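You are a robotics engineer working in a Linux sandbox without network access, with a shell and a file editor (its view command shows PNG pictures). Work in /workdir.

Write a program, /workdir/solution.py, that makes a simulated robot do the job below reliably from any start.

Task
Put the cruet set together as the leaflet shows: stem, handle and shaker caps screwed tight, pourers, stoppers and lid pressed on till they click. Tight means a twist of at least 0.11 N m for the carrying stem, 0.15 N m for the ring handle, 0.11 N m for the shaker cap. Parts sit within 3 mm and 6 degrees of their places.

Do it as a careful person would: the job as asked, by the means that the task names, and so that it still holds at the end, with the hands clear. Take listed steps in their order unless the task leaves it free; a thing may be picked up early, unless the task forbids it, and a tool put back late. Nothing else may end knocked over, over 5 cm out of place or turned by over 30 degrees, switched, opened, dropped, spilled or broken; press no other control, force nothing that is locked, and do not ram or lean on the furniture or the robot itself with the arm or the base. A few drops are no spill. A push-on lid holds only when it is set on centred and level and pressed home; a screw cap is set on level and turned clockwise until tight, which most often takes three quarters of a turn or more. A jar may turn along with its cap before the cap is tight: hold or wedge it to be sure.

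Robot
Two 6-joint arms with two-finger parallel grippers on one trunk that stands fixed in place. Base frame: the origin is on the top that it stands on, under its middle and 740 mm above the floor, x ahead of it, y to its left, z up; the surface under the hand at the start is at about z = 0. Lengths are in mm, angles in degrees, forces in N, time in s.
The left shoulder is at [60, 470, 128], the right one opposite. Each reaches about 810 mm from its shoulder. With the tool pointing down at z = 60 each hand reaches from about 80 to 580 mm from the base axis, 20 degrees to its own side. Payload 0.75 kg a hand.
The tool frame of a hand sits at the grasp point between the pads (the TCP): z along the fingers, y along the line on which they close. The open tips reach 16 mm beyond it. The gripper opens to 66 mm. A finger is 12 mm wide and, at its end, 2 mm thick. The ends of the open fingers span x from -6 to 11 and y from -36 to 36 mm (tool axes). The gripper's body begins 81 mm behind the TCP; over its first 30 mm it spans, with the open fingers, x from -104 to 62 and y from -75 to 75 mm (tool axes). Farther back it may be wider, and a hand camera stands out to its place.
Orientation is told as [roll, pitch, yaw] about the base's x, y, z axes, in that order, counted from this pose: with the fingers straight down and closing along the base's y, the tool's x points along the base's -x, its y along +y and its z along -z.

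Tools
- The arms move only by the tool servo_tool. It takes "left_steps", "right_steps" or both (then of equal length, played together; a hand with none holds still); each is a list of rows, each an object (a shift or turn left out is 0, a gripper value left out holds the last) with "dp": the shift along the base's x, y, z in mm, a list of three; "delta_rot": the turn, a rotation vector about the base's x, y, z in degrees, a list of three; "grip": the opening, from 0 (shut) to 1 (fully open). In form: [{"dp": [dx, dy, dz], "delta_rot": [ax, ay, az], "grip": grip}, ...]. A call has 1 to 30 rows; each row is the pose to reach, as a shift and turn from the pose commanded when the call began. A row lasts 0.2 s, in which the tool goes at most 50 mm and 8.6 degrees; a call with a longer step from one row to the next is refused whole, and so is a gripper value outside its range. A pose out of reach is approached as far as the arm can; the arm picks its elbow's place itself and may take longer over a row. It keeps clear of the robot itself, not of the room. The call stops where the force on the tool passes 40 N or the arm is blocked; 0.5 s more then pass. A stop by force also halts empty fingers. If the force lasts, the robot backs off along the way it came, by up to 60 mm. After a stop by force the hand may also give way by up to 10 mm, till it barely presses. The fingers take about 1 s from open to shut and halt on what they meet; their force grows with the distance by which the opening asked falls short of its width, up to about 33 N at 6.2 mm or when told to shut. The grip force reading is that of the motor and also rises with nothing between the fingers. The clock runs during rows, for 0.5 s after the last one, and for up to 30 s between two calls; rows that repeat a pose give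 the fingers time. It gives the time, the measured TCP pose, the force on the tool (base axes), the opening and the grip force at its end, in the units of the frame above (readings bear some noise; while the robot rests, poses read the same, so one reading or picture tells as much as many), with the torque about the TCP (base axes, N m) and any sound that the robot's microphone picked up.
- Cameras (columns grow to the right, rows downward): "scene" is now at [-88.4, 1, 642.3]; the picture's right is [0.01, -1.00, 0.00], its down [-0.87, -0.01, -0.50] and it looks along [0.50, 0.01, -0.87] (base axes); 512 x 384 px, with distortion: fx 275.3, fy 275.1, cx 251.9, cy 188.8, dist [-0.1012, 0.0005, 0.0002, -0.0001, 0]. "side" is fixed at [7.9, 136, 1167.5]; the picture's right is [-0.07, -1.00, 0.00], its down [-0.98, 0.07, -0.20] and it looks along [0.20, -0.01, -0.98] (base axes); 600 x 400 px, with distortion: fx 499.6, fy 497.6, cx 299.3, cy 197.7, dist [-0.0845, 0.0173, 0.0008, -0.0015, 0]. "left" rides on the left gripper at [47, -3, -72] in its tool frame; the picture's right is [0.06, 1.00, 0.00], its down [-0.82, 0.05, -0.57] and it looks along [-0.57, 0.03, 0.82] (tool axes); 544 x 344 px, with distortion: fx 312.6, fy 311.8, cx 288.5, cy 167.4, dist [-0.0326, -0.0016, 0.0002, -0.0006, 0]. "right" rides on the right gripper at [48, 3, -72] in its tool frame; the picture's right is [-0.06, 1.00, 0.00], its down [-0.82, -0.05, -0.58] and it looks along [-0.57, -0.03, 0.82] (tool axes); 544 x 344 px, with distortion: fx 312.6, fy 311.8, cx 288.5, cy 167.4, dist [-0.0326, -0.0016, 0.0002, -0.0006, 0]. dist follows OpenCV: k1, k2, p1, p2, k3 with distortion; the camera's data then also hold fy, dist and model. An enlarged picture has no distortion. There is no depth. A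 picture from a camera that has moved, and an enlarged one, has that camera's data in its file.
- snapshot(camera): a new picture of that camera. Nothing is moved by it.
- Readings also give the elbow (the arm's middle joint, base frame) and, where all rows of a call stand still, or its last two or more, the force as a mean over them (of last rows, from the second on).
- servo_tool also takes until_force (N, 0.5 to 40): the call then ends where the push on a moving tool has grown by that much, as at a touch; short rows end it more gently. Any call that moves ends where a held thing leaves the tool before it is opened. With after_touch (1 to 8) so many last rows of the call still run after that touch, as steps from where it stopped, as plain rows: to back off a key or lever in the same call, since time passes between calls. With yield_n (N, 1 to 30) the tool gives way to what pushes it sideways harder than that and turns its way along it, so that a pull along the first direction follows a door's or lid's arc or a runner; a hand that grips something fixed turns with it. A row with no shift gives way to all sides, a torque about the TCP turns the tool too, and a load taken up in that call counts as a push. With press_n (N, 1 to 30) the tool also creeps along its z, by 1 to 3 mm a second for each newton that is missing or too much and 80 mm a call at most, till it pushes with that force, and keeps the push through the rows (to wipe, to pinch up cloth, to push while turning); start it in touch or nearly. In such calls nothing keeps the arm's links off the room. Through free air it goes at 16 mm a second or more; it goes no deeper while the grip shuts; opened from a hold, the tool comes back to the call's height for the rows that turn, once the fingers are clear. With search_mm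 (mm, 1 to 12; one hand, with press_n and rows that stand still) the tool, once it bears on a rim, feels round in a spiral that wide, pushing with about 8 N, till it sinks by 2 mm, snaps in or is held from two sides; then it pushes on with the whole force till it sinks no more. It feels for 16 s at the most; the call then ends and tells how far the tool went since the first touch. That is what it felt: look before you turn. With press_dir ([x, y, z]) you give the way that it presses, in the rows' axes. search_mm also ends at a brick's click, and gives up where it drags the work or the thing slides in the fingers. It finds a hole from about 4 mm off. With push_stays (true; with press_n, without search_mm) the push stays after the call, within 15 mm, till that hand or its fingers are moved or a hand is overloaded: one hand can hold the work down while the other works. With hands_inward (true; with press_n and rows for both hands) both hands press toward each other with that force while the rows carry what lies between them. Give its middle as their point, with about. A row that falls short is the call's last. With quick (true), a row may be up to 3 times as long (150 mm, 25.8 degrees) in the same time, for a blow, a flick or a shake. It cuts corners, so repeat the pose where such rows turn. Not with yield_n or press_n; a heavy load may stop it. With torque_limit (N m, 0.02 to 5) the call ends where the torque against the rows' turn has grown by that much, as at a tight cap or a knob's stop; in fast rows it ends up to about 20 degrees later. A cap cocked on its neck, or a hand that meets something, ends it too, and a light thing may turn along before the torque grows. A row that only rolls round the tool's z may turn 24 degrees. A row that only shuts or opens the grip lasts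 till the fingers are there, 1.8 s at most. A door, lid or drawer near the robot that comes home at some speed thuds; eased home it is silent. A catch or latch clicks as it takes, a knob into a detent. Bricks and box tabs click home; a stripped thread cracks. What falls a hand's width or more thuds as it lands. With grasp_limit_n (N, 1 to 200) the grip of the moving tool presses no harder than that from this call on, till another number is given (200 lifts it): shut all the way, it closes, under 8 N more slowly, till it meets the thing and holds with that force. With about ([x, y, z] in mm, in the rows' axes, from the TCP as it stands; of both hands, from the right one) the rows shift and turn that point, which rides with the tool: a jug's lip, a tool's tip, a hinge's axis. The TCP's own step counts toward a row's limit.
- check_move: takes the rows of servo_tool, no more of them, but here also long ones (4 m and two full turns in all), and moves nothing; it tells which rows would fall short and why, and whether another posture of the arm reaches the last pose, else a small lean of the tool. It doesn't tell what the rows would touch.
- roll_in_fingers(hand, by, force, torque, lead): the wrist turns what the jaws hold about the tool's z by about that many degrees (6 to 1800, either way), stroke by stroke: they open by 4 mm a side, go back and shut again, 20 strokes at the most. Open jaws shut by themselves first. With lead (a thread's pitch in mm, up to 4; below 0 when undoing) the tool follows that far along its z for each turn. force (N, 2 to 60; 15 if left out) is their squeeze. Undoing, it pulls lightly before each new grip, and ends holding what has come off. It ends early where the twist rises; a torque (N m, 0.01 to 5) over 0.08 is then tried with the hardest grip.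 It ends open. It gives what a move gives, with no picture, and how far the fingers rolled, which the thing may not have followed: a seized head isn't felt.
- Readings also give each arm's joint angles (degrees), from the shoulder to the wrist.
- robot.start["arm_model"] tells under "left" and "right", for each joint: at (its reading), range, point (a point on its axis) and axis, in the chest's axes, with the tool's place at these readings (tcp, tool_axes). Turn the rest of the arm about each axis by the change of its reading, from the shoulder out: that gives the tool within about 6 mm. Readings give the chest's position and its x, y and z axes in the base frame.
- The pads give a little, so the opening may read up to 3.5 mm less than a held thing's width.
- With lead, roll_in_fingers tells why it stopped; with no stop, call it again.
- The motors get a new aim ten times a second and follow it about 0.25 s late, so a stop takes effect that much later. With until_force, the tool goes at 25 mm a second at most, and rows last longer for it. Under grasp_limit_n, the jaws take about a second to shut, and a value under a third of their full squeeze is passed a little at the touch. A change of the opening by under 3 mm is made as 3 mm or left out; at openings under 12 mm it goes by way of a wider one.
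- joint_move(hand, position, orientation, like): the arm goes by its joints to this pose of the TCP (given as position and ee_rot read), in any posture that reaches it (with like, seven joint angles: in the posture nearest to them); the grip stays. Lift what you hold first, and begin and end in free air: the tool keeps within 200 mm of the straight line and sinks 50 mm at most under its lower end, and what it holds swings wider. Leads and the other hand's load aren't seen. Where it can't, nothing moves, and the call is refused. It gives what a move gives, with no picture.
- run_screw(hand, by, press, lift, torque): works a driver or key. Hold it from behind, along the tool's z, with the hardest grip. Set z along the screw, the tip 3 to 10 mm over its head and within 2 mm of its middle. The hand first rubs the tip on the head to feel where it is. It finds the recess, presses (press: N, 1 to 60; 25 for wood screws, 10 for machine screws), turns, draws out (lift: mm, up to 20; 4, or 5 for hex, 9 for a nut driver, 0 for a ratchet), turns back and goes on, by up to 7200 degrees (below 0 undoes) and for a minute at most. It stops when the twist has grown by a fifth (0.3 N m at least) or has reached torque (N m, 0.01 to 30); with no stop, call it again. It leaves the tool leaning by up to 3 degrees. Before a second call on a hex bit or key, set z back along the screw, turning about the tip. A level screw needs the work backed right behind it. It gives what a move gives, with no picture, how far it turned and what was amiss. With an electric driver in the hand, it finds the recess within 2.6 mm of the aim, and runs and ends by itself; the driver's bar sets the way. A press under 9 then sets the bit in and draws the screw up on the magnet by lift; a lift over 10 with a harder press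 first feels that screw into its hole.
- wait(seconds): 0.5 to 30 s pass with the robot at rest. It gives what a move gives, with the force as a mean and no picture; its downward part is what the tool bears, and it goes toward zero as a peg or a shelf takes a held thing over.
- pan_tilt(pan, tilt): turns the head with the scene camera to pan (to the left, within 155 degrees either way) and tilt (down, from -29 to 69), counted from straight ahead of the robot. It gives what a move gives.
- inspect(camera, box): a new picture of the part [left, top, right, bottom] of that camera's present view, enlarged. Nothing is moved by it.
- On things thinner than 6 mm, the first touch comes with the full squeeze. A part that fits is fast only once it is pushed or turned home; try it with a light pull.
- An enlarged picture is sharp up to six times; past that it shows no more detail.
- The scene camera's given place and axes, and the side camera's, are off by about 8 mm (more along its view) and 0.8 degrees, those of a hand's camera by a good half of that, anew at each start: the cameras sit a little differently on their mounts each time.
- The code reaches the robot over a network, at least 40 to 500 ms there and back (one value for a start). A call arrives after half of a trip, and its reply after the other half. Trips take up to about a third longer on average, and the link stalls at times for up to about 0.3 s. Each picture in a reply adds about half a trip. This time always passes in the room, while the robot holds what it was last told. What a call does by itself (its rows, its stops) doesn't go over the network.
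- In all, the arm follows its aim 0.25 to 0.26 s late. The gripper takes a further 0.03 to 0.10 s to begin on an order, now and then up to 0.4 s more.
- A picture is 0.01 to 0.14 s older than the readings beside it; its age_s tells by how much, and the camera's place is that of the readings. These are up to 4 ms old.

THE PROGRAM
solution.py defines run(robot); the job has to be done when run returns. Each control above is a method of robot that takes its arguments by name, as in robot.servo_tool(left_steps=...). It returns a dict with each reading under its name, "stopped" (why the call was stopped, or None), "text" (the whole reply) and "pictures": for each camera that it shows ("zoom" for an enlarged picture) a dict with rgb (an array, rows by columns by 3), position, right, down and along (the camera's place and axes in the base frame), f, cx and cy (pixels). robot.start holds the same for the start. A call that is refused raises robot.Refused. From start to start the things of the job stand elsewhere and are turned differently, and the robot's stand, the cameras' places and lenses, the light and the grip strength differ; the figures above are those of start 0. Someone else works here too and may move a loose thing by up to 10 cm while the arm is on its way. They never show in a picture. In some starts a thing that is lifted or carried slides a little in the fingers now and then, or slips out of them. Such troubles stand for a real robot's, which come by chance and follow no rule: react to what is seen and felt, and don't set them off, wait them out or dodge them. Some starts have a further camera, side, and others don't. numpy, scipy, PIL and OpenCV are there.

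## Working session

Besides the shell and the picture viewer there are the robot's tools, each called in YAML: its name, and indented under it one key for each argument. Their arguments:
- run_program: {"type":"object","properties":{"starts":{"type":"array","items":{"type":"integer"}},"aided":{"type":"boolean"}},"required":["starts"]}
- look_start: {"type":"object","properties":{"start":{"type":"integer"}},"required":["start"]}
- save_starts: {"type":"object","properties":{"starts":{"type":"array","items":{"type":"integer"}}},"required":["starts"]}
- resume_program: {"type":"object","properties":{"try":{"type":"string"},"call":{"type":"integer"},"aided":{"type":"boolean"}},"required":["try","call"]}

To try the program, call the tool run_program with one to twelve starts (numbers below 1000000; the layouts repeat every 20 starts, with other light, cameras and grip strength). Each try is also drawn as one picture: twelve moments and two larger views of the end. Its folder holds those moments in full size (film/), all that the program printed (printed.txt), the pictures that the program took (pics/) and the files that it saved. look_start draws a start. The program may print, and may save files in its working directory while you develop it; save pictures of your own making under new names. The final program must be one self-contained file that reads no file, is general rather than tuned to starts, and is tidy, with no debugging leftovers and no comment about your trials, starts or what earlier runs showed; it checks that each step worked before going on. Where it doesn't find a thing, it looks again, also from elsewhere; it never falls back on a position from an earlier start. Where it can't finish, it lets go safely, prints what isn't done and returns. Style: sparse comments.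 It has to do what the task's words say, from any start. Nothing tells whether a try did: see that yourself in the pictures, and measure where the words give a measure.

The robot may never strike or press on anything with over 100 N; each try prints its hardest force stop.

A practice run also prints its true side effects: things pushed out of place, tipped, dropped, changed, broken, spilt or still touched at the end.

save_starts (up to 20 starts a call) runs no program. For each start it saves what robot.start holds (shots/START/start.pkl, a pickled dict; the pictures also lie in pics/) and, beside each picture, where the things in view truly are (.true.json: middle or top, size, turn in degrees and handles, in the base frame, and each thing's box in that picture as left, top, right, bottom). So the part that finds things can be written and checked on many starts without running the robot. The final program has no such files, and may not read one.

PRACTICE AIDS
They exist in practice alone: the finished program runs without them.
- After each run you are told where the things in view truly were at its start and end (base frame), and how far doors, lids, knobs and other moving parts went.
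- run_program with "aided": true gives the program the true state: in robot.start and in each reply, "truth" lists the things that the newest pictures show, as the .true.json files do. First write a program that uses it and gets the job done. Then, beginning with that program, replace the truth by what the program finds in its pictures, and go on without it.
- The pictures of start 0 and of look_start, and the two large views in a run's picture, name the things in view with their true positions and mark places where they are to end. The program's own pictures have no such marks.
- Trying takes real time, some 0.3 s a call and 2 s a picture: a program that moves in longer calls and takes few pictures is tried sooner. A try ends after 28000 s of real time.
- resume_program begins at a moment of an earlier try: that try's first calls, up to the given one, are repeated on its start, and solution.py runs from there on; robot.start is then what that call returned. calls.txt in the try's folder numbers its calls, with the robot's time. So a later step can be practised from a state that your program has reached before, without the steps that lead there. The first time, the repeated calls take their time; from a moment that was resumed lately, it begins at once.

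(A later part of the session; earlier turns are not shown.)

run_program:
  starts: [428,442,443,444,448,452,454,456,457,458,459,460]
  aided: false

```text
start 428: the program ran to its end; ended at 1390 s after 876 calls; force stops 0; side effects: none; picture: runs/043_start428/film.png
truly, at the start (base frame, mm): cruet block middle [235.0, -77.0, 23.0], turned 174.0 degrees; oil cruet middle [355.0, 245.0, 57.0], turned -90.0 degrees; vinegar cruet middle [362.0, -346.0, 50.0], turned -92.0 degrees; salt shaker middle [195.0, 260.0, 35.0], turned -90.0 degrees; pepper shaker middle [202.0, -357.0, 35.0], turned -92.0 degrees; toothpick pot middle [195.0, 138.0, 39.0], turned -90.0 degrees; carrying stem middle [370.0, 140.0, 69.0], turned -90.0 degrees; ring handle middle [380.0, -247.0, 34.0], turned -92.0 degrees; oil pourer middle [275.0, 260.0, 24.0], turned -90.0 degrees; oil stopper middle [279.0, 172.0, 12.0], turned 175.0 degrees; vinegar pourer middle [260.0, -316.0, 17.0], turned 12.0 degrees; vinegar stopper middle [308.0, -292.0, 12.0], turned -6.0 degrees; shaker cap middle [195.0, 200.0, 11.0], turned -90.0 degrees; shaker cap middle [204.0, -297.0, 11.0], turned -92.0 degrees; toothpick lid middle [205.0, -235.0, 14.0], turned -92.0 degrees; parts tray middle [280.0, 200.0, 9.0], turned -90.0 degrees
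truly, at the end (base frame, mm): cruet block middle [235.0, -79.0, 23.0], turned 174.0 degrees; oil cruet middle [293.0, -122.0, 66.0], turned -96.0 degrees; vinegar cruet middle [169.0, -107.0, 59.0], turned -35.0 degrees; salt shaker middle [304.0, -53.0, 44.0], turned -8.0 degrees; pepper shaker middle [172.0, -39.0, 44.0], turned -9.0 degrees; toothpick pot middle [238.0, -46.0, 48.0], turned -36.0 degrees; carrying stem middle [231.0, -114.0, 100.0], turned -171.0 degrees; ring handle middle [231.0, -114.0, 185.0], turned -3.0 degrees; oil pourer middle [293.0, -122.0, 125.0], turned -5.0 degrees; oil stopper middle [293.0, -122.0, 140.0], turned 54.0 degrees; vinegar pourer middle [169.0, -107.0, 112.0], turned -157.0 degrees; vinegar stopper middle [169.0, -107.0, 127.0], turned 173.0 degrees; shaker cap middle [304.0, -53.0, 72.0], turned 142.0 degrees; shaker cap middle [172.0, -39.0, 72.0], turned 171.0 degrees; toothpick lid middle [238.0, -46.0, 86.0], turned -52.0 degrees; parts tray middle [288.0, -300.0, 9.0], turned -91.0 degrees
The cruet set is put together.

start 442: the program ran to its end; ended at 1370 s after 914 calls; force stops 0; side effects: none; picture: runs/043_start442/film.png
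truly, at the start (base frame, mm): cruet block middle [350.0, -39.0, 23.0], turned -152.0 degrees; oil cruet middle [466.0, 252.0, 57.0], turned -91.0 degrees; vinegar cruet middle [455.0, -345.0, 50.0], turned -90.0 degrees; salt shaker middle [307.0, 269.0, 35.0], turned -91.0 degrees; pepper shaker middle [295.0, -360.0, 35.0], turned -90.0 degrees; toothpick pot middle [305.0, 147.0, 39.0], turned -91.0 degrees; carrying stem middle [480.0, 147.0, 69.0], turned -91.0 degrees; ring handle middle [470.0, -245.0, 34.0], turned -90.0 degrees; oil pourer middle [361.0, 276.0, 17.0], turned -141.0 degrees; oil stopper middle [420.0, 181.0, 12.0], turned 107.0 degrees; vinegar pourer middle [375.0, -360.0, 24.0], turned -90.0 degrees; vinegar stopper middle [427.0, -278.0, 12.0], turned 34.0 degrees; shaker cap middle [306.0, 209.0, 11.0], turned -91.0 degrees; shaker cap middle [295.0, -300.0, 11.0], turned -90.0 degrees; toothpick lid middle [295.0, -238.0, 14.0], turned -90.0 degrees; parts tray middle [391.0, 208.0, 9.0], turned -91.0 degrees
truly, at the end (base frame, mm): cruet block middle [350.0, -42.0, 23.0], turned -154.0 degrees; oil cruet middle [423.0, -47.0, 66.0], turned -75.0 degrees; vinegar cruet middle [310.0, -102.0, 59.0], turned 19.0 degrees; salt shaker middle [394.0, 17.0, 44.0], turned -156.0 degrees; pepper shaker middle [276.0, -42.0, 44.0], turned 24.0 degrees; toothpick pot middle [335.0, -12.0, 48.0], turned 74.0 degrees; carrying stem middle [366.0, -74.0, 100.0], turned -155.0 degrees; ring handle middle [366.0, -74.0, 185.0], turned -152.0 degrees; oil pourer middle [423.0, -47.0, 125.0], turned 129.0 degrees; oil stopper middle [423.0, -47.0, 140.0], turned 56.0 degrees; vinegar pourer middle [310.0, -102.0, 112.0], turned 26.0 degrees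; vinegar stopper middle [310.0, -102.0, 127.0], turned -88.0 degrees; shaker cap middle [394.0, 17.0, 72.0], turned 161.0 degrees; shaker cap middle [276.0, -42.0, 72.0], turned -112.0 degrees; toothpick lid middle [335.0, -12.0, 85.0], turned 72.0 degrees; parts tray middle [381.0, -299.0, 9.0], turned -91.0 degrees
Setback: the vinegar stopper is not where it was seen
The cruet set is put together.

start 443: the program ran to its end; ended at 1692 s after 1007 calls; force stops 0; side effects: none; picture: runs/043_start443/film.png
truly, at the start (base frame, mm): cruet block middle [169.0, 15.0, 23.0], turned -89.0 degrees; oil cruet middle [265.0, 267.0, 57.0], turned -113.0 degrees; vinegar cruet middle [259.0, -272.0, 50.0], turned -88.0 degrees; salt shaker middle [95.0, 310.0, 35.0], turned -90.0 degrees; pepper shaker middle [100.0, -293.0, 35.0], turned -88.0 degrees; toothpick pot middle [95.0, 188.0, 39.0], turned -90.0 degrees; carrying stem middle [270.0, 190.0, 69.0], turned -90.0 degrees; ring handle middle [270.0, -172.0, 34.0], turned -88.0 degrees; oil pourer middle [175.0, 310.0, 24.0], turned -90.0 degrees; oil stopper middle [147.0, 235.0, 12.0], turned 145.0 degrees; vinegar pourer middle [187.0, -264.0, 17.0], turned 7.0 degrees; vinegar stopper middle [200.0, -222.0, 12.0], turned -67.0 degrees; shaker cap middle [95.0, 250.0, 11.0], turned -90.0 degrees; shaker cap middle [97.0, -233.0, 11.0], turned -88.0 degrees; toothpick lid middle [95.0, -171.0, 14.0], turned -88.0 degrees; leaflet middle [456.0, 317.0, 133.0], turned -96.0 degrees
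truly, at the end (base frame, mm): cruet block middle [170.0, 17.0, 23.0], turned -88.0 degrees; oil cruet middle [205.0, 80.0, 66.0], turned -140.0 degrees; vinegar cruet middle [208.0, -45.0, 59.0], turned 168.0 degrees; salt shaker middle [136.0, 82.0, 44.0], turned 179.0 degrees; pepper shaker middle [139.0, -50.0, 44.0], turned 179.0 degrees; toothpick pot middle [138.0, 16.0, 48.0], turned 48.0 degrees; carrying stem middle [206.0, 18.0, 100.0], turned -104.0 degrees; ring handle middle [206.0, 18.0, 185.0], turned 95.0 degrees; oil pourer middle [205.0, 80.0, 125.0], turned -72.0 degrees; oil stopper middle [205.0, 80.0, 140.0], turned 75.0 degrees; vinegar pourer middle [208.0, -45.0, 112.0], turned -95.0 degrees; vinegar stopper middle [208.0, -45.0, 127.0], turned -133.0 degrees; shaker cap middle [136.0, 82.0, 72.0], turned -61.0 degrees; shaker cap middle [139.0, -50.0, 72.0], turned -59.0 degrees; toothpick lid middle [138.0, 16.0, 85.0], turned 48.0 degrees; leaflet middle [456.0, 317.0, 133.0], turned -96.0 degrees
Setback: the salt shaker has slipped out of the fingers
Setback: the salt shaker has slipped out of the fingers
The cruet set is put together.

start 444: the program ran to its end; ended at 1801 s after 1006 calls; force stops 0; side effects: none; picture: runs/043_start444/film.png
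truly, at the start (base frame, mm): cruet block middle [329.0, -14.0, 23.0], turned -87.0 degrees; oil cruet middle [417.0, 246.0, 57.0], turned 73.0 degrees; vinegar cruet middle [416.0, -290.0, 50.0], turned -90.0 degrees; salt shaker middle [255.0, 306.0, 35.0], turned -90.0 degrees; pepper shaker middle [256.0, -304.0, 35.0], turned -90.0 degrees; toothpick pot middle [255.0, 184.0, 39.0], turned -90.0 degrees; carrying stem middle [430.0, 185.0, 69.0], turned -90.0 degrees; ring handle middle [431.0, -190.0, 34.0], turned -90.0 degrees; oil pourer middle [303.0, 291.0, 17.0], turned -129.0 degrees; oil stopper middle [335.0, 245.0, 15.0], turned -90.0 degrees; vinegar pourer middle [336.0, -304.0, 24.0], turned -90.0 degrees; vinegar stopper middle [336.0, -244.0, 15.0], turned -90.0 degrees; shaker cap middle [255.0, 246.0, 11.0], turned -90.0 degrees; shaker cap middle [256.0, -244.0, 11.0], turned -90.0 degrees; toothpick lid middle [256.0, -182.0, 14.0], turned -90.0 degrees; parts tray middle [341.0, -244.0, 9.0], turned -90.0 degrees
truly, at the end (base frame, mm): cruet block middle [328.0, -15.0, 23.0], turned -88.0 degrees; oil cruet middle [362.0, 49.0, 66.0], turned 51.0 degrees; vinegar cruet middle [367.0, -76.0, 59.0], turned 161.0 degrees; salt shaker middle [293.0, 50.0, 44.0], turned 180.0 degrees; pepper shaker middle [298.0, -82.0, 44.0], turned 90.0 degrees; toothpick pot middle [295.0, -16.0, 48.0], turned 112.0 degrees; carrying stem middle [364.0, -14.0, 100.0], turned -165.0 degrees; ring handle middle [364.0, -14.0, 185.0], turned -92.0 degrees; oil pourer middle [362.0, 49.0, 125.0], turned -79.0 degrees; oil stopper middle [362.0, 49.0, 140.0], turned -134.0 degrees; vinegar pourer middle [367.0, -76.0, 112.0], turned 32.0 degrees; vinegar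 stopper middle [367.0, -76.0, 127.0], turned -152.0 degrees; shaker cap middle [293.0, 50.0, 72.0], turned -134.0 degrees; shaker cap middle [298.0, -82.0, 72.0], turned -92.0 degrees; toothpick lid middle [295.0, -16.0, 85.0], turned 46.0 degrees; parts tray middle [335.0, -247.0, 9.0], turned -91.0 degrees
The cruet set is put together.

start 448: the program ran to its end; ended at 1607 s after 878 calls; force stops 0; side effects: none; picture: runs/043_start448/film.png
truly, at the start (base frame, mm): cruet block middle [235.0, -77.0, 23.0], turned 174.0 degrees; oil cruet middle [355.0, 245.0, 57.0], turned -90.0 degrees; vinegar cruet middle [362.0, -346.0, 50.0], turned -92.0 degrees; salt shaker middle [195.0, 260.0, 35.0], turned -90.0 degrees; pepper shaker middle [202.0, -357.0, 35.0], turned -92.0 degrees; toothpick pot middle [195.0, 138.0, 39.0], turned -90.0 degrees; carrying stem middle [370.0, 140.0, 69.0], turned -90.0 degrees; ring handle middle [380.0, -247.0, 34.0], turned -92.0 degrees; oil pourer middle [275.0, 260.0, 24.0], turned -90.0 degrees; oil stopper middle [279.0, 172.0, 12.0], turned 175.0 degrees; vinegar pourer middle [260.0, -316.0, 17.0], turned 12.0 degrees; vinegar stopper middle [308.0, -292.0, 12.0], turned -6.0 degrees; shaker cap middle [195.0, 200.0, 11.0], turned -90.0 degrees; shaker cap middle [204.0, -297.0, 11.0], turned -92.0 degrees; toothpick lid middle [205.0, -235.0, 14.0], turned -92.0 degrees; parts tray middle [280.0, 200.0, 9.0], turned -90.0 degrees
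truly, at the end (base frame, mm): cruet block middle [234.0, -82.0, 23.0], turned 173.0 degrees; oil cruet middle [291.0, -126.0, 66.0], turned -96.0 degrees; vinegar cruet middle [167.0, -111.0, 59.0], turned -36.0 degrees; salt shaker middle [303.0, -58.0, 44.0], turned -10.0 degrees; pepper shaker middle [173.0, -41.0, 44.0], turned -9.0 degrees; toothpick pot middle [238.0, -49.0, 48.0], turned -46.0 degrees; carrying stem middle [229.0, -118.0, 100.0], turned -172.0 degrees; ring handle middle [229.0, -118.0, 185.0], turned -16.0 degrees; oil pourer middle [291.0, -126.0, 125.0], turned 2.0 degrees; oil stopper middle [291.0, -126.0, 140.0], turned 83.0 degrees; vinegar pourer middle [167.0, -111.0, 112.0], turned -147.0 degrees; vinegar stopper middle [167.0, -111.0, 127.0], turned -155.0 degrees; shaker cap middle [303.0, -58.0, 72.0], turned 141.0 degrees; shaker cap middle [173.0, -41.0, 72.0], turned -145.0 degrees; toothpick lid middle [238.0, -49.0, 85.0], turned -54.0 degrees; parts tray middle [287.0, -300.0, 9.0], turned -91.0 degrees
The cruet set is put together.

start 452: the program ran to its end; ended at 1539 s after 961 calls; force stops 0; side effects: none; picture: runs/043_start452/film.png
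truly, at the start (base frame, mm): cruet block middle [265.0, -5.0, 23.0], turned -85.0 degrees; oil cruet middle [351.0, 297.0, 57.0], turned -87.0 degrees; vinegar cruet middle [355.0, -295.0, 50.0], turned -90.0 degrees; salt shaker middle [190.0, 304.0, 35.0], turned -87.0 degrees; pepper shaker middle [195.0, -310.0, 35.0], turned -90.0 degrees; toothpick pot middle [197.0, 182.0, 39.0], turned -87.0 degrees; carrying stem middle [371.0, 193.0, 69.0], turned -87.0 degrees; ring handle middle [370.0, -195.0, 34.0], turned -90.0 degrees; oil pourer middle [313.0, 237.0, 17.0], turned -176.0 degrees; oil stopper middle [273.0, 248.0, 15.0], turned -87.0 degrees; vinegar pourer middle [275.0, -310.0, 24.0], turned -90.0 degrees; vinegar stopper middle [275.0, -250.0, 15.0], turned -90.0 degrees; shaker cap middle [194.0, 244.0, 11.0], turned -87.0 degrees; shaker cap middle [195.0, -250.0, 11.0], turned -90.0 degrees; toothpick lid middle [195.0, -188.0, 14.0], turned -90.0 degrees; parts tray middle [278.0, 248.0, 9.0], turned -87.0 degrees
truly, at the end (base frame, mm): cruet block middle [266.0, -11.0, 23.0], turned -88.0 degrees; oil cruet middle [300.0, 53.0, 66.0], turned -100.0 degrees; vinegar cruet middle [303.0, -72.0, 59.0], turned 159.0 degrees; salt shaker middle [231.0, 54.0, 44.0], turned 179.0 degrees; pepper shaker middle [234.0, -78.0, 44.0], turned 0.0 degrees; toothpick pot middle [232.0, -11.0, 48.0], turned 145.0 degrees; carrying stem middle [302.0, -10.0, 100.0], turned -159.0 degrees; ring handle middle [302.0, -10.0, 185.0], turned -91.0 degrees; oil pourer middle [300.0, 53.0, 125.0], turned 123.0 degrees; oil stopper middle [300.0, 53.0, 140.0], turned -175.0 degrees; vinegar pourer middle [303.0, -72.0, 112.0], turned 16.0 degrees; vinegar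 stopper middle [303.0, -72.0, 127.0], turned -135.0 degrees; shaker cap middle [231.0, 54.0, 72.0], turned -133.0 degrees; shaker cap middle [234.0, -78.0, 72.0], turned -90.0 degrees; toothpick lid middle [232.0, -11.0, 86.0], turned 47.0 degrees; parts tray middle [277.0, 250.0, 9.0], turned -87.0 degrees
The cruet set is put together.

start 454: the program ran to its end; ended at 1680 s after 1062 calls; force stops 0; side effects: none; picture: runs/043_start454/film.png
truly, at the start (base frame, mm): cruet block middle [286.0, -49.0, 23.0], turned -24.0 degrees; oil cruet middle [402.0, 235.0, 57.0], turned -90.0 degrees; vinegar cruet middle [405.0, -345.0, 50.0], turned -90.0 degrees; salt shaker middle [242.0, 249.0, 35.0], turned -90.0 degrees; pepper shaker middle [245.0, -360.0, 35.0], turned -90.0 degrees; toothpick pot middle [243.0, 127.0, 39.0], turned -90.0 degrees; carrying stem middle [418.0, 130.0, 69.0], turned -90.0 degrees; ring handle middle [420.0, -245.0, 34.0], turned -90.0 degrees; oil pourer middle [342.0, 236.0, 17.0], turned 14.0 degrees; oil stopper middle [290.0, 238.0, 12.0], turned 110.0 degrees; vinegar pourer middle [297.0, -384.0, 17.0], turned -148.0 degrees; vinegar stopper middle [301.0, -308.0, 12.0], turned -103.0 degrees; shaker cap middle [242.0, 189.0, 11.0], turned -90.0 degrees; shaker cap middle [245.0, -300.0, 11.0], turned -90.0 degrees; toothpick lid middle [245.0, -238.0, 14.0], turned -90.0 degrees; parts tray middle [327.0, 189.0, 9.0], turned -90.0 degrees
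truly, at the end (base frame, mm): cruet block middle [286.0, -53.0, 23.0], turned -26.0 degrees; oil cruet middle [245.0, 7.0, 66.0], turned -103.0 degrees; vinegar cruet middle [359.0, -48.0, 59.0], turned -156.0 degrees; salt shaker middle [212.0, -54.0, 44.0], turned 62.0 degrees; pepper shaker middle [331.0, -112.0, 44.0], turned 62.0 degrees; toothpick pot middle [272.0, -82.0, 48.0], turned -115.0 degrees; carrying stem middle [302.0, -21.0, 100.0], turned -161.0 degrees; ring handle middle [302.0, -21.0, 185.0], turned 140.0 degrees; oil pourer middle [245.0, 7.0, 125.0], turned 61.0 degrees; oil stopper middle [245.0, 7.0, 140.0], turned 58.0 degrees; vinegar pourer middle [359.0, -48.0, 112.0], turned 177.0 degrees; vinegar stopper middle [359.0, -48.0, 127.0], turned -91.0 degrees; shaker cap middle [212.0, -54.0, 72.0], turned -148.0 degrees; shaker cap middle [331.0, -112.0, 72.0], turned 61.0 degrees; toothpick lid middle [271.0, -82.0, 86.0], turned -41.0 degrees; parts tray middle [328.0, -301.0, 9.0], turned -90.0 degrees
Setback: the oil cruet has slipped out of the fingers
Setback: the vinegar cruet cannot be brought to its place as it is held
Setback: the oil pourer is not where it was seen
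The cruet set is put together.

start 456: the program ran to its end; ended at 1559 s after 976 calls; force stops 0; side effects: none; picture: runs/043_start456/film.png
truly, at the start (base frame, mm): cruet block middle [266.0, -66.0, 23.0], turned -12.0 degrees; oil cruet middle [350.0, 237.0, 57.0], turned -89.0 degrees; vinegar cruet middle [365.0, -341.0, 50.0], turned -87.0 degrees; salt shaker middle [190.0, 250.0, 35.0], turned -89.0 degrees; pepper shaker middle [206.0, -363.0, 35.0], turned -87.0 degrees; toothpick pot middle [191.0, 128.0, 39.0], turned -89.0 degrees; carrying stem middle [366.0, 132.0, 69.0], turned -89.0 degrees; ring handle middle [376.0, -240.0, 34.0], turned -87.0 degrees; oil pourer middle [320.0, 173.0, 17.0], turned -154.0 degrees; oil stopper middle [252.0, 241.0, 12.0], turned 48.0 degrees; vinegar pourer middle [286.0, -360.0, 24.0], turned -87.0 degrees; vinegar stopper middle [280.0, -272.0, 12.0], turned -172.0 degrees; shaker cap middle [190.0, 190.0, 11.0], turned -89.0 degrees; shaker cap middle [203.0, -303.0, 11.0], turned -87.0 degrees; toothpick lid middle [200.0, -241.0, 14.0], turned -87.0 degrees; parts tray middle [275.0, 191.0, 9.0], turned -89.0 degrees
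truly, at the end (base frame, mm): cruet block middle [266.0, -65.0, 23.0], turned -12.0 degrees; oil cruet middle [211.0, -18.0, 66.0], turned 65.0 degrees; vinegar cruet middle [335.0, -44.0, 59.0], turned 149.0 degrees; salt shaker middle [194.0, -84.0, 44.0], turned -104.0 degrees; pepper shaker middle [324.0, -111.0, 44.0], turned 166.0 degrees; toothpick pot middle [259.0, -97.0, 48.0], turned -9.0 degrees; carrying stem middle [273.0, -30.0, 100.0], turned -179.0 degrees; ring handle middle [273.0, -30.0, 185.0], turned -19.0 degrees; oil pourer middle [211.0, -18.0, 125.0], turned 21.0 degrees; oil stopper middle [211.0, -18.0, 140.0], turned 30.0 degrees; vinegar pourer middle [335.0, -44.0, 112.0], turned 80.0 degrees; vinegar stopper middle [335.0, -44.0, 127.0], turned -105.0 degrees; shaker cap middle [194.0, -84.0, 72.0], turned -133.0 degrees; shaker cap middle [324.0, -111.0, 72.0], turned 32.0 degrees; toothpick lid middle [259.0, -97.0, 85.0], turned -144.0 degrees; parts tray middle [285.0, -301.0, 9.0], turned -88.0 degrees
The cruet set is put together.

start 457: the program ran to its end; ended at 1558 s after 1049 calls; force stops 0; side effects: none; picture: runs/043_start457/film.png
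truly, at the start (base frame, mm): cruet block middle [342.0, -46.0, 23.0], turned -76.0 degrees; oil cruet middle [457.0, 249.0, 57.0], turned -90.0 degrees; vinegar cruet middle [455.0, -345.0, 50.0], turned -90.0 degrees; salt shaker middle [297.0, 264.0, 35.0], turned -90.0 degrees; pepper shaker middle [295.0, -360.0, 35.0], turned -90.0 degrees; toothpick pot middle [297.0, 142.0, 39.0], turned -90.0 degrees; carrying stem middle [472.0, 144.0, 69.0], turned -90.0 degrees; ring handle middle [470.0, -245.0, 34.0], turned -90.0 degrees; oil pourer middle [377.0, 264.0, 24.0], turned -90.0 degrees; oil stopper middle [377.0, 204.0, 15.0], turned -90.0 degrees; vinegar pourer middle [375.0, -360.0, 24.0], turned -90.0 degrees; vinegar stopper middle [364.0, -310.0, 12.0], turned 37.0 degrees; shaker cap middle [297.0, 204.0, 11.0], turned -90.0 degrees; shaker cap middle [295.0, -300.0, 11.0], turned -90.0 degrees; toothpick lid middle [295.0, -238.0, 14.0], turned -90.0 degrees; parts tray middle [382.0, 204.0, 9.0], turned -90.0 degrees
truly, at the end (base frame, mm): cruet block middle [342.0, -49.0, 23.0], turned -77.0 degrees; oil cruet middle [362.0, 21.0, 66.0], turned -98.0 degrees; vinegar cruet middle [391.0, -102.0, 59.0], turned 164.0 degrees; salt shaker middle [294.0, 8.0, 44.0], turned 101.0 degrees; pepper shaker middle [325.0, -120.0, 44.0], turned 11.0 degrees; toothpick pot middle [309.0, -56.0, 48.0], turned 59.0 degrees; carrying stem middle [377.0, -40.0, 100.0], turned -166.0 degrees; ring handle middle [377.0, -40.0, 185.0], turned 91.0 degrees; oil pourer middle [362.0, 21.0, 125.0], turned 180.0 degrees; oil stopper middle [362.0, 21.0, 140.0], turned -151.0 degrees; vinegar pourer middle [391.0, -102.0, 112.0], turned 13.0 degrees; vinegar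 stopper middle [391.0, -102.0, 127.0], turned 180.0 degrees; shaker cap middle [294.0, 8.0, 72.0], turned -4.0 degrees; shaker cap middle [325.0, -120.0, 72.0], turned 12.0 degrees; toothpick lid middle [309.0, -56.0, 85.0], turned 58.0 degrees; parts tray middle [378.0, -300.0, 9.0], turned -90.0 degrees
Setback: the pepper shaker is not where it was seen
The cruet set is put together.

start 458: the program ran to its end; ended at 1518 s after 929 calls; force stops 0; side effects: none; picture: runs/043_start458/film.png
truly, at the start (base frame, mm): cruet block middle [296.0, -20.0, 23.0], turned -10.0 degrees; oil cruet middle [407.0, 245.0, 57.0], turned -89.0 degrees; vinegar cruet middle [401.0, -317.0, 50.0], turned -86.0 degrees; salt shaker middle [246.0, 257.0, 35.0], turned -89.0 degrees; pepper shaker middle [243.0, -344.0, 35.0], turned -86.0 degrees; toothpick pot middle [248.0, 135.0, 39.0], turned -89.0 degrees; carrying stem middle [423.0, 140.0, 69.0], turned -89.0 degrees; ring handle middle [409.0, -216.0, 34.0], turned -86.0 degrees; oil pourer middle [350.0, 236.0, 17.0], turned -90.0 degrees; oil stopper middle [356.0, 172.0, 12.0], turned -147.0 degrees; vinegar pourer middle [304.0, -320.0, 17.0], turned 100.0 degrees; vinegar stopper middle [344.0, -298.0, 12.0], turned -143.0 degrees; shaker cap middle [247.0, 197.0, 11.0], turned -89.0 degrees; shaker cap middle [239.0, -284.0, 11.0], turned -86.0 degrees; toothpick lid middle [234.0, -222.0, 14.0], turned -86.0 degrees; parts tray middle [332.0, 198.0, 9.0], turned -89.0 degrees
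truly, at the end (base frame, mm): cruet block middle [296.0, -19.0, 23.0], turned -10.0 degrees; oil cruet middle [240.0, 28.0, 66.0], turned 61.0 degrees; vinegar cruet middle [364.0, 6.0, 59.0], turned 131.0 degrees; salt shaker middle [225.0, -40.0, 44.0], turned -12.0 degrees; pepper shaker middle [355.0, -62.0, 44.0], turned 168.0 degrees; toothpick pot middle [291.0, -51.0, 48.0], turned -166.0 degrees; carrying stem middle [302.0, 17.0, 100.0], turned -158.0 degrees; ring handle middle [302.0, 17.0, 185.0], turned -6.0 degrees; oil pourer middle [240.0, 28.0, 125.0], turned 111.0 degrees; oil stopper middle [240.0, 28.0, 140.0], turned 173.0 degrees; vinegar pourer middle [364.0, 6.0, 112.0], turned -106.0 degrees; vinegar stopper middle [364.0, 6.0, 127.0], turned -85.0 degrees; shaker cap middle [225.0, -40.0, 72.0], turned 64.0 degrees; shaker cap middle [355.0, -62.0, 72.0], turned 38.0 degrees; toothpick lid middle [291.0, -51.0, 85.0], turned -140.0 degrees; parts tray middle [322.0, -279.0, 9.0], turned -86.0 degrees
Setback: the salt shaker has slipped out of the fingers
Setback: the left hand was stopped
The cruet set is put together.

start 459: the program ran to its end; ended at 1433 s after 852 calls; force stops 0; side effects: none; picture: runs/043_start459/film.png
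truly, at the start (base frame, mm): cruet block middle [271.0, -57.0, 23.0], turned -98.0 degrees; oil cruet middle [362.0, 243.0, 57.0], turned -95.0 degrees; vinegar cruet middle [355.0, -342.0, 50.0], turned -89.0 degrees; salt shaker middle [204.0, 272.0, 35.0], turned -95.0 degrees; pepper shaker middle [196.0, -360.0, 35.0], turned -89.0 degrees; toothpick pot middle [193.0, 151.0, 39.0], turned -95.0 degrees; carrying stem middle [368.0, 137.0, 69.0], turned -95.0 degrees; ring handle middle [368.0, -241.0, 34.0], turned -89.0 degrees; oil pourer middle [284.0, 265.0, 24.0], turned -95.0 degrees; oil stopper middle [279.0, 205.0, 15.0], turned -95.0 degrees; vinegar pourer middle [276.0, -358.0, 24.0], turned -89.0 degrees; vinegar stopper middle [317.0, -282.0, 12.0], turned -15.0 degrees; shaker cap middle [199.0, 212.0, 11.0], turned -95.0 degrees; shaker cap middle [194.0, -300.0, 11.0], turned -89.0 degrees; toothpick lid middle [193.0, -238.0, 14.0], turned -89.0 degrees; parts tray middle [284.0, 205.0, 9.0], turned -95.0 degrees
truly, at the end (base frame, mm): cruet block middle [272.0, -61.0, 23.0], turned -99.0 degrees; oil cruet middle [318.0, -4.0, 66.0], turned -116.0 degrees; vinegar cruet middle [298.0, -129.0, 59.0], turned 156.0 degrees; salt shaker middle [250.0, 10.0, 44.0], turned 168.0 degrees; pepper shaker middle [229.0, -120.0, 44.0], turned 78.0 degrees; toothpick pot middle [240.0, -55.0, 48.0], turned 78.0 degrees; carrying stem middle [307.0, -66.0, 100.0], turned 177.0 degrees; ring handle middle [307.0, -66.0, 185.0], turned 78.0 degrees; oil pourer middle [318.0, -4.0, 125.0], turned 166.0 degrees; oil stopper middle [318.0, -4.0, 140.0], turned -173.0 degrees; vinegar pourer middle [298.0, -129.0, 112.0], turned -115.0 degrees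; vinegar stopper middle [298.0, -129.0, 127.0], turned -81.0 degrees; shaker cap middle [250.0, 10.0, 72.0], turned -150.0 degrees; shaker cap middle [229.0, -120.0, 72.0], turned -117.0 degrees; toothpick lid middle [240.0, -55.0, 85.0], turned 37.0 degrees; parts tray middle [279.0, -299.0, 9.0], turned -89.0 degrees
The cruet set is put together.

start 460: the program ran to its end; ended at 1784 s after 1128 calls; force stops 0; side effects: none; picture: runs/043_start460/film.png
truly, at the start (base frame, mm): cruet block middle [259.0, -60.0, 23.0], turned 4.0 degrees; oil cruet middle [357.0, 249.0, 57.0], turned -87.0 degrees; vinegar cruet middle [376.0, -329.0, 50.0], turned -82.0 degrees; salt shaker middle [197.0, 257.0, 35.0], turned -87.0 degrees; pepper shaker middle [220.0, -367.0, 35.0], turned -82.0 degrees; toothpick pot middle [203.0, 135.0, 39.0], turned -87.0 degrees; carrying stem middle [377.0, 145.0, 69.0], turned -87.0 degrees; ring handle middle [377.0, -228.0, 34.0], turned -82.0 degrees; oil pourer middle [277.0, 260.0, 24.0], turned -87.0 degrees; oil stopper middle [280.0, 200.0, 15.0], turned -87.0 degrees; vinegar pourer middle [277.0, -315.0, 17.0], turned -122.0 degrees; vinegar stopper middle [320.0, -310.0, 12.0], turned 105.0 degrees; shaker cap middle [200.0, 197.0, 11.0], turned -87.0 degrees; shaker cap middle [212.0, -308.0, 11.0], turned -82.0 degrees; toothpick lid middle [203.0, -247.0, 14.0], turned -82.0 degrees; leaflet middle [575.0, 264.0, 133.0], turned -89.0 degrees
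truly, at the end (base frame, mm): cruet block middle [255.0, -62.0, 23.0], turned 6.0 degrees; oil cruet middle [189.0, -33.0, 66.0], turned 59.0 degrees; vinegar cruet middle [314.0, -18.0, 59.0], turned 174.0 degrees; salt shaker middle [193.0, -101.0, 44.0], turned -86.0 degrees; pepper shaker middle [324.0, -88.0, 44.0], turned -176.0 degrees; toothpick pot middle [258.0, -94.0, 48.0], turned -84.0 degrees; carrying stem middle [251.0, -26.0, 100.0], turned -154.0 degrees; ring handle middle [251.0, -26.0, 185.0], turned 9.0 degrees; oil pourer middle [189.0, -33.0, 125.0], turned 158.0 degrees; oil stopper middle [189.0, -33.0, 140.0], turned -169.0 degrees; vinegar pourer middle [314.0, -19.0, 112.0], turned -49.0 degrees; vinegar stopper middle [314.0, -19.0, 127.0], turned -95.0 degrees; shaker cap middle [193.0, -101.0, 72.0], turned -128.0 degrees; shaker cap middle [324.0, -88.0, 72.0], turned 58.0 degrees; toothpick lid middle [258.0, -94.0, 86.0], turned -120.0 degrees; parts tray middle [299.0, -294.0, 9.0], turned -82.0 degrees
Setback: the salt shaker does not get down to the table
Setback: the salt shaker cannot be brought to its place as it is held
The cruet set is put together.
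```

```bash
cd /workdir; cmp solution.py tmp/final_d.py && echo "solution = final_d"
python3 - <<'E'
import numpy as np
# block(x,y,yaw), oil, vinegar, salt(x,y,yaw), pepper(x,y,yaw), pot, stem, ring yaw
D={428:((235,-79,174),(293,-122),(169,-107),(304,-53,-8),(172,-39,-9),(238,-46),(231,-114),-3),
442:((350,-42,-154),(423,-47),(310,-102),(394,17,-156),(276,-42,24),(335,-12),(366,-74),-152),
443:((170,17,-88),(205,80),(208,-45),(136,82,179),(139,-50,179),(138,16),(206,18),95),
444:((328,-15,-88),(362,49),(367,-76),(293,50,180),(298,-82,90),(295,-16),(364,-14),-92),
448:((234,-82,173),(291,-126),(167,-111),(303,-58,-10),(173,-41,-9),(238,-49),(229,-118),-16),
452:((266,-11,-88),(300,53),(303,-72),(231,54,179),(234,-78,0),(232,-11),(302,-10),-91),
454:((286,-53,-26),(245,7),(359,-48),(212,-54,62),(331,-112,62),(272,-82),(302,-21),140),
456:((266,-65,-12),(211,-18),(335,-44),(194,-84,-104),(324,-111,166),(259,-97),(273,-30),-19),
457:((342,-49,-77),(362,21),(391,-102),(294,8,101),(325,-120,11),(309,-56),(377,-40),91),
458:((296,-19,-10),(240,28),(364,6),(225,-40,-12),(355,-62,168),(291,-51),(302,17),-6),
459:((272,-61,-99),(318,-4),(298,-129),(250,10,168),(229,-120,78),(240,-55),(307,-66),78),
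460:((255,-62,6),(189,-33),(314,-18),(193,-101,-86),(324,-88,-176),(258,-94),(251,-26),9)}
S=[(-63,36),(63,36),(-66,-33),(66,-33),(0,-33),(0,36)]
w=lambda a,p:(a+p/2)%p-p/2
for k,(b,*p,r) in D.items():
    a=np.radians(b[2]); R=np.array([[np.cos(a),-np.sin(a)],[np.sin(a),np.cos(a)]])
    print(k,'worst offset %.1f mm'%max(np.linalg.norm(np.array(q[:2])-b[:2]-R@s) for q,s in zip(p,S)),'shaker turn',w(p[2][2]-b[2],90),w(p[3][2]-b[2],90),'ring heading',w(r-b[2],180))
E
python3 - <<'E'
import glob,re
w=lambda a,p:(a+p/2)%p-p/2
for d in sorted(glob.glob('/workdir/runs/039_*')+glob.glob('/workdir/runs/027_*')+glob.glob('/workdir/runs/032_*')):
    L=open(d+'/trace.txt').read().split('\n')
    P=[i for i,l in enumerate(L) if l.startswith('   placed ring')]
    if not P: continue
    i=P[-1]; y=lambda l,n:[int(x) for x in re.findall('<'+n+r' \S+ z\S+ y(-?\d+)',l)]
    looks=[l for l in L[i:] if l.startswith('   look') and y(l,'ring') and y(l,'block')]
    if not looks: continue
    b0,b1=y(looks[0],'block')[0],y(looks[-1],'block')[0]
    T=[l for l in L[i:] if l.startswith('TIGHT')]
    seen=lambda l:int(re.search(r'\] (-?\d+) <',l)[1])
    print(d[-9:],'set on',w(y(L[i],'ring')[0]-b0,180),'seen',w(seen(looks[0])-b0,180),'end',w(y(looks[-1],'ring')[0]-b1,180),'stem',w(y(L[i],'stem')[0]-b0,360),T[-1:] )
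E
```

```text
solution = final_d
428 worst offset 1.3 mm shaker turn -2.0 -3.0 ring heading 3.0
442 worst offset 0.9 mm shaker turn -2.0 -2.0 ring heading 2.0
443 worst offset 1.7 mm shaker turn -3.0 -3.0 ring heading 3.0
444 worst offset 1.1 mm shaker turn -2.0 -2.0 ring heading -4.0
448 worst offset 1.3 mm shaker turn -3.0 -2.0 ring heading -9.0
452 worst offset 1.5 mm shaker turn -3.0 -2.0 ring heading -3.0
454 worst offset 0.8 mm shaker turn -2.0 -2.0 ring heading -14.0
456 worst offset 1.6 mm shaker turn -2.0 -2.0 ring heading -7.0
457 worst offset 1.0 mm shaker turn -2.0 -2.0 ring heading -12.0
458 worst offset 1.0 mm shaker turn -2.0 -2.0 ring heading 4.0
459 worst offset 1.0 mm shaker turn -3.0 -3.0 ring heading -3.0
460 worst offset 1.6 mm shaker turn -2.0 -2.0 ring heading 3.0
_start241 set on -4.0 seen -3.0 end 4.0 stem -75.0 ['TIGHT 1460 14 38']
_start243 set on -3.0 seen -4.0 end 5.0 stem -31.0 ['TIGHT 1460 14 42']
_start245 set on -4.0 seen -5.0 end 0.0 stem -38.0 ['TIGHT 1466 11 36']
_start247 set on -4.0 seen -4.0 end 2.0 stem -114.0 ['TIGHT 1466 13 40']
_start250 set on -4.0 seen -4.0 end -1.0 stem -71.0 ['TIGHT 1466 12 38']
_start252 set on -4.0 seen -4.0 end 0.0 stem -87.0 ['TIGHT 1465 11 41']
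_start253 set on -5.0 seen -4.0 end -12.0 stem -119.0 ['TIGHT 1478 14 40']
_start254 set on -4.0 seen -4.0 end -4.0 stem -128.0 ['TIGHT 1472 13 37']
_start255 set on -5.0 seen -5.0 end -1.0 stem 45.0 ['TIGHT 1465 11 38']
_start256 set on -4.0 seen -4.0 end -5.0 stem -164.0 ['TIGHT 1472 11 47']
_start257 set on -4.0 seen -4.0 end -14.0 stem -106.0 ['TIGHT 1477 13 39']
_start259 set on -4.0 seen -4.0 end 2.0 stem -74.0 ['TIGHT 1460 11 35']
start1022 set on -3.0 seen -3.0 end 0.0 stem -64.0 ['TIGHT 1466 12 37']
start1024 set on -3.0 seen -3.0 end -3.0 stem -62.0 ['TIGHT 1442 10 52']
start1025 set on -3.0 seen -4.0 end -1.0 stem -164.0 ['TIGHT 1466 11 35']
start1028 set on -4.0 seen -4.0 end 4.0 stem 0.0 ['TIGHT 1460 16 41']
start1031 set on -4.0 seen -4.0 end -1.0 stem -46.0 ['TIGHT 1466 12 37']
start1034 set on -5.0 seen -5.0 end 0.0 stem -139.0 ['TIGHT 1466 13 41']
start1035 set on -7.0 seen -8.0 end 0.0 stem 29.0 ['TIGHT 1460 11 37']
start1038 set on -5.0 seen -4.0 end 1.0 stem -131.0 ['TIGHT 1466 14 42']
start1041 set on -13.0 seen -14.0 end -5.0 stem -62.0 ['TIGHT 1459 15 39']
start1043 set on -5.0 seen -5.0 end 1.0 stem -32.0 ['TIGHT 1466 14 44']
start1045 set on -1.0 seen -1.0 end -14.0 stem -166.0 ['TIGHT 1484 12 38']
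start1046 set on -4.0 seen -5.0 end -1.0 stem 53.0 ['TIGHT 1464 12 40']
start1049 set on -4.0 seen -4.0 end -15.0 stem 86.0 ['TIGHT 1477 12 41']
start1050 set on -64.0 seen -63.0 end -60.0 stem -74.0 ['TIGHT 1467 11 36']
start1052 set on -3.0 seen -3.0 end -4.0 stem -67.0 ['TIGHT 1471 13 36']
start1055 set on -4.0 seen -4.0 end -5.0 stem 32.0 ['TIGHT 1470 13 55']
start1057 set on -3.0 seen -3.0 end -3.0 stem -88.0 ['TIGHT 1448 14 64']
start1059 set on -4.0 seen -4.0 end -14.0 stem -71.0 ['TIGHT 1478 12 43']
```

View /workdir/runs/043_start458/film.png

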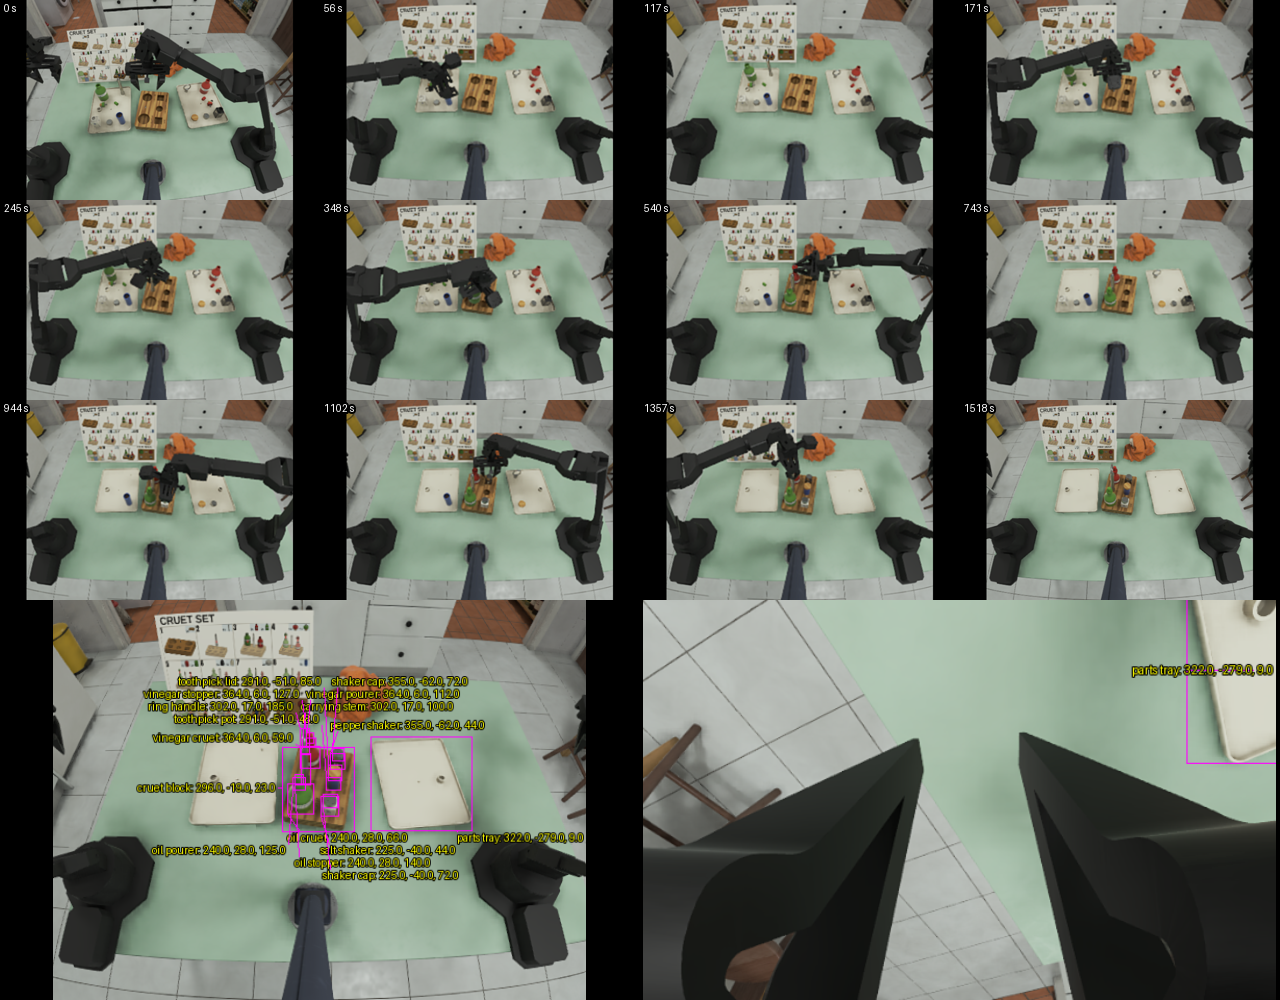

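```bash
cd /workdir && cmp solution.py tmp/final_d.py && echo same && wc -l src/*.py && cat tw.py && ls runs | tail -20
```

```text
same
   195 src/arm.py
   111 src/devhook.py
   293 src/fit.py
   821 src/job.py
   155 src/kin.py
   175 src/model.py
   206 src/plan.py
   262 src/see.py
  2218 total
import sys, re, glob, numpy as np
for d in sorted(glob.glob(f'/workdir/runs/{sys.argv[1]}_start*')):
    S=[]; yaw=None
    for l in open(d+'/trace.txt'):
        w=l.split()
        if l.startswith('SCREW'): S.append([' '.join(w[1:3]),[],[],0])
        elif l.startswith('   stroke'): S[-1][1].append((int(w[1]),int(w[2]),float(w[4])))
        elif l.startswith('   look'): m=re.search(r'z(\d+)-\d+ y(-?\d+)',l); S[-1][2].append(m and m[2])
        elif l.startswith('#') and S and ' g=' in l: S[-1][3]=max(S[-1][3],float(re.search(r' g=(\S+)',l)[1]))
    for n,st,y,g in S[:int(sys.argv[2]) if len(sys.argv)>2 else 9]:
        if st: print(d[-3:],n[:9],f'g{g:.0f} base {np.percentile([s[2] for s in st],30):.2f} end {st[-1][1]} yaw {y[0]}>{y[-1]}:',' '.join(f'{s[2]*100:.0f}' for s in st[-18:]))
042_start428
042_start429
042_start430
042_start431
042_start433
042_start435
042_start438
042_start441
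043_start428
043_start442
043_start443
043_start444
043_start448
043_start452
043_start454
043_start456
043_start457
043_start458
043_start459
043_start460
```

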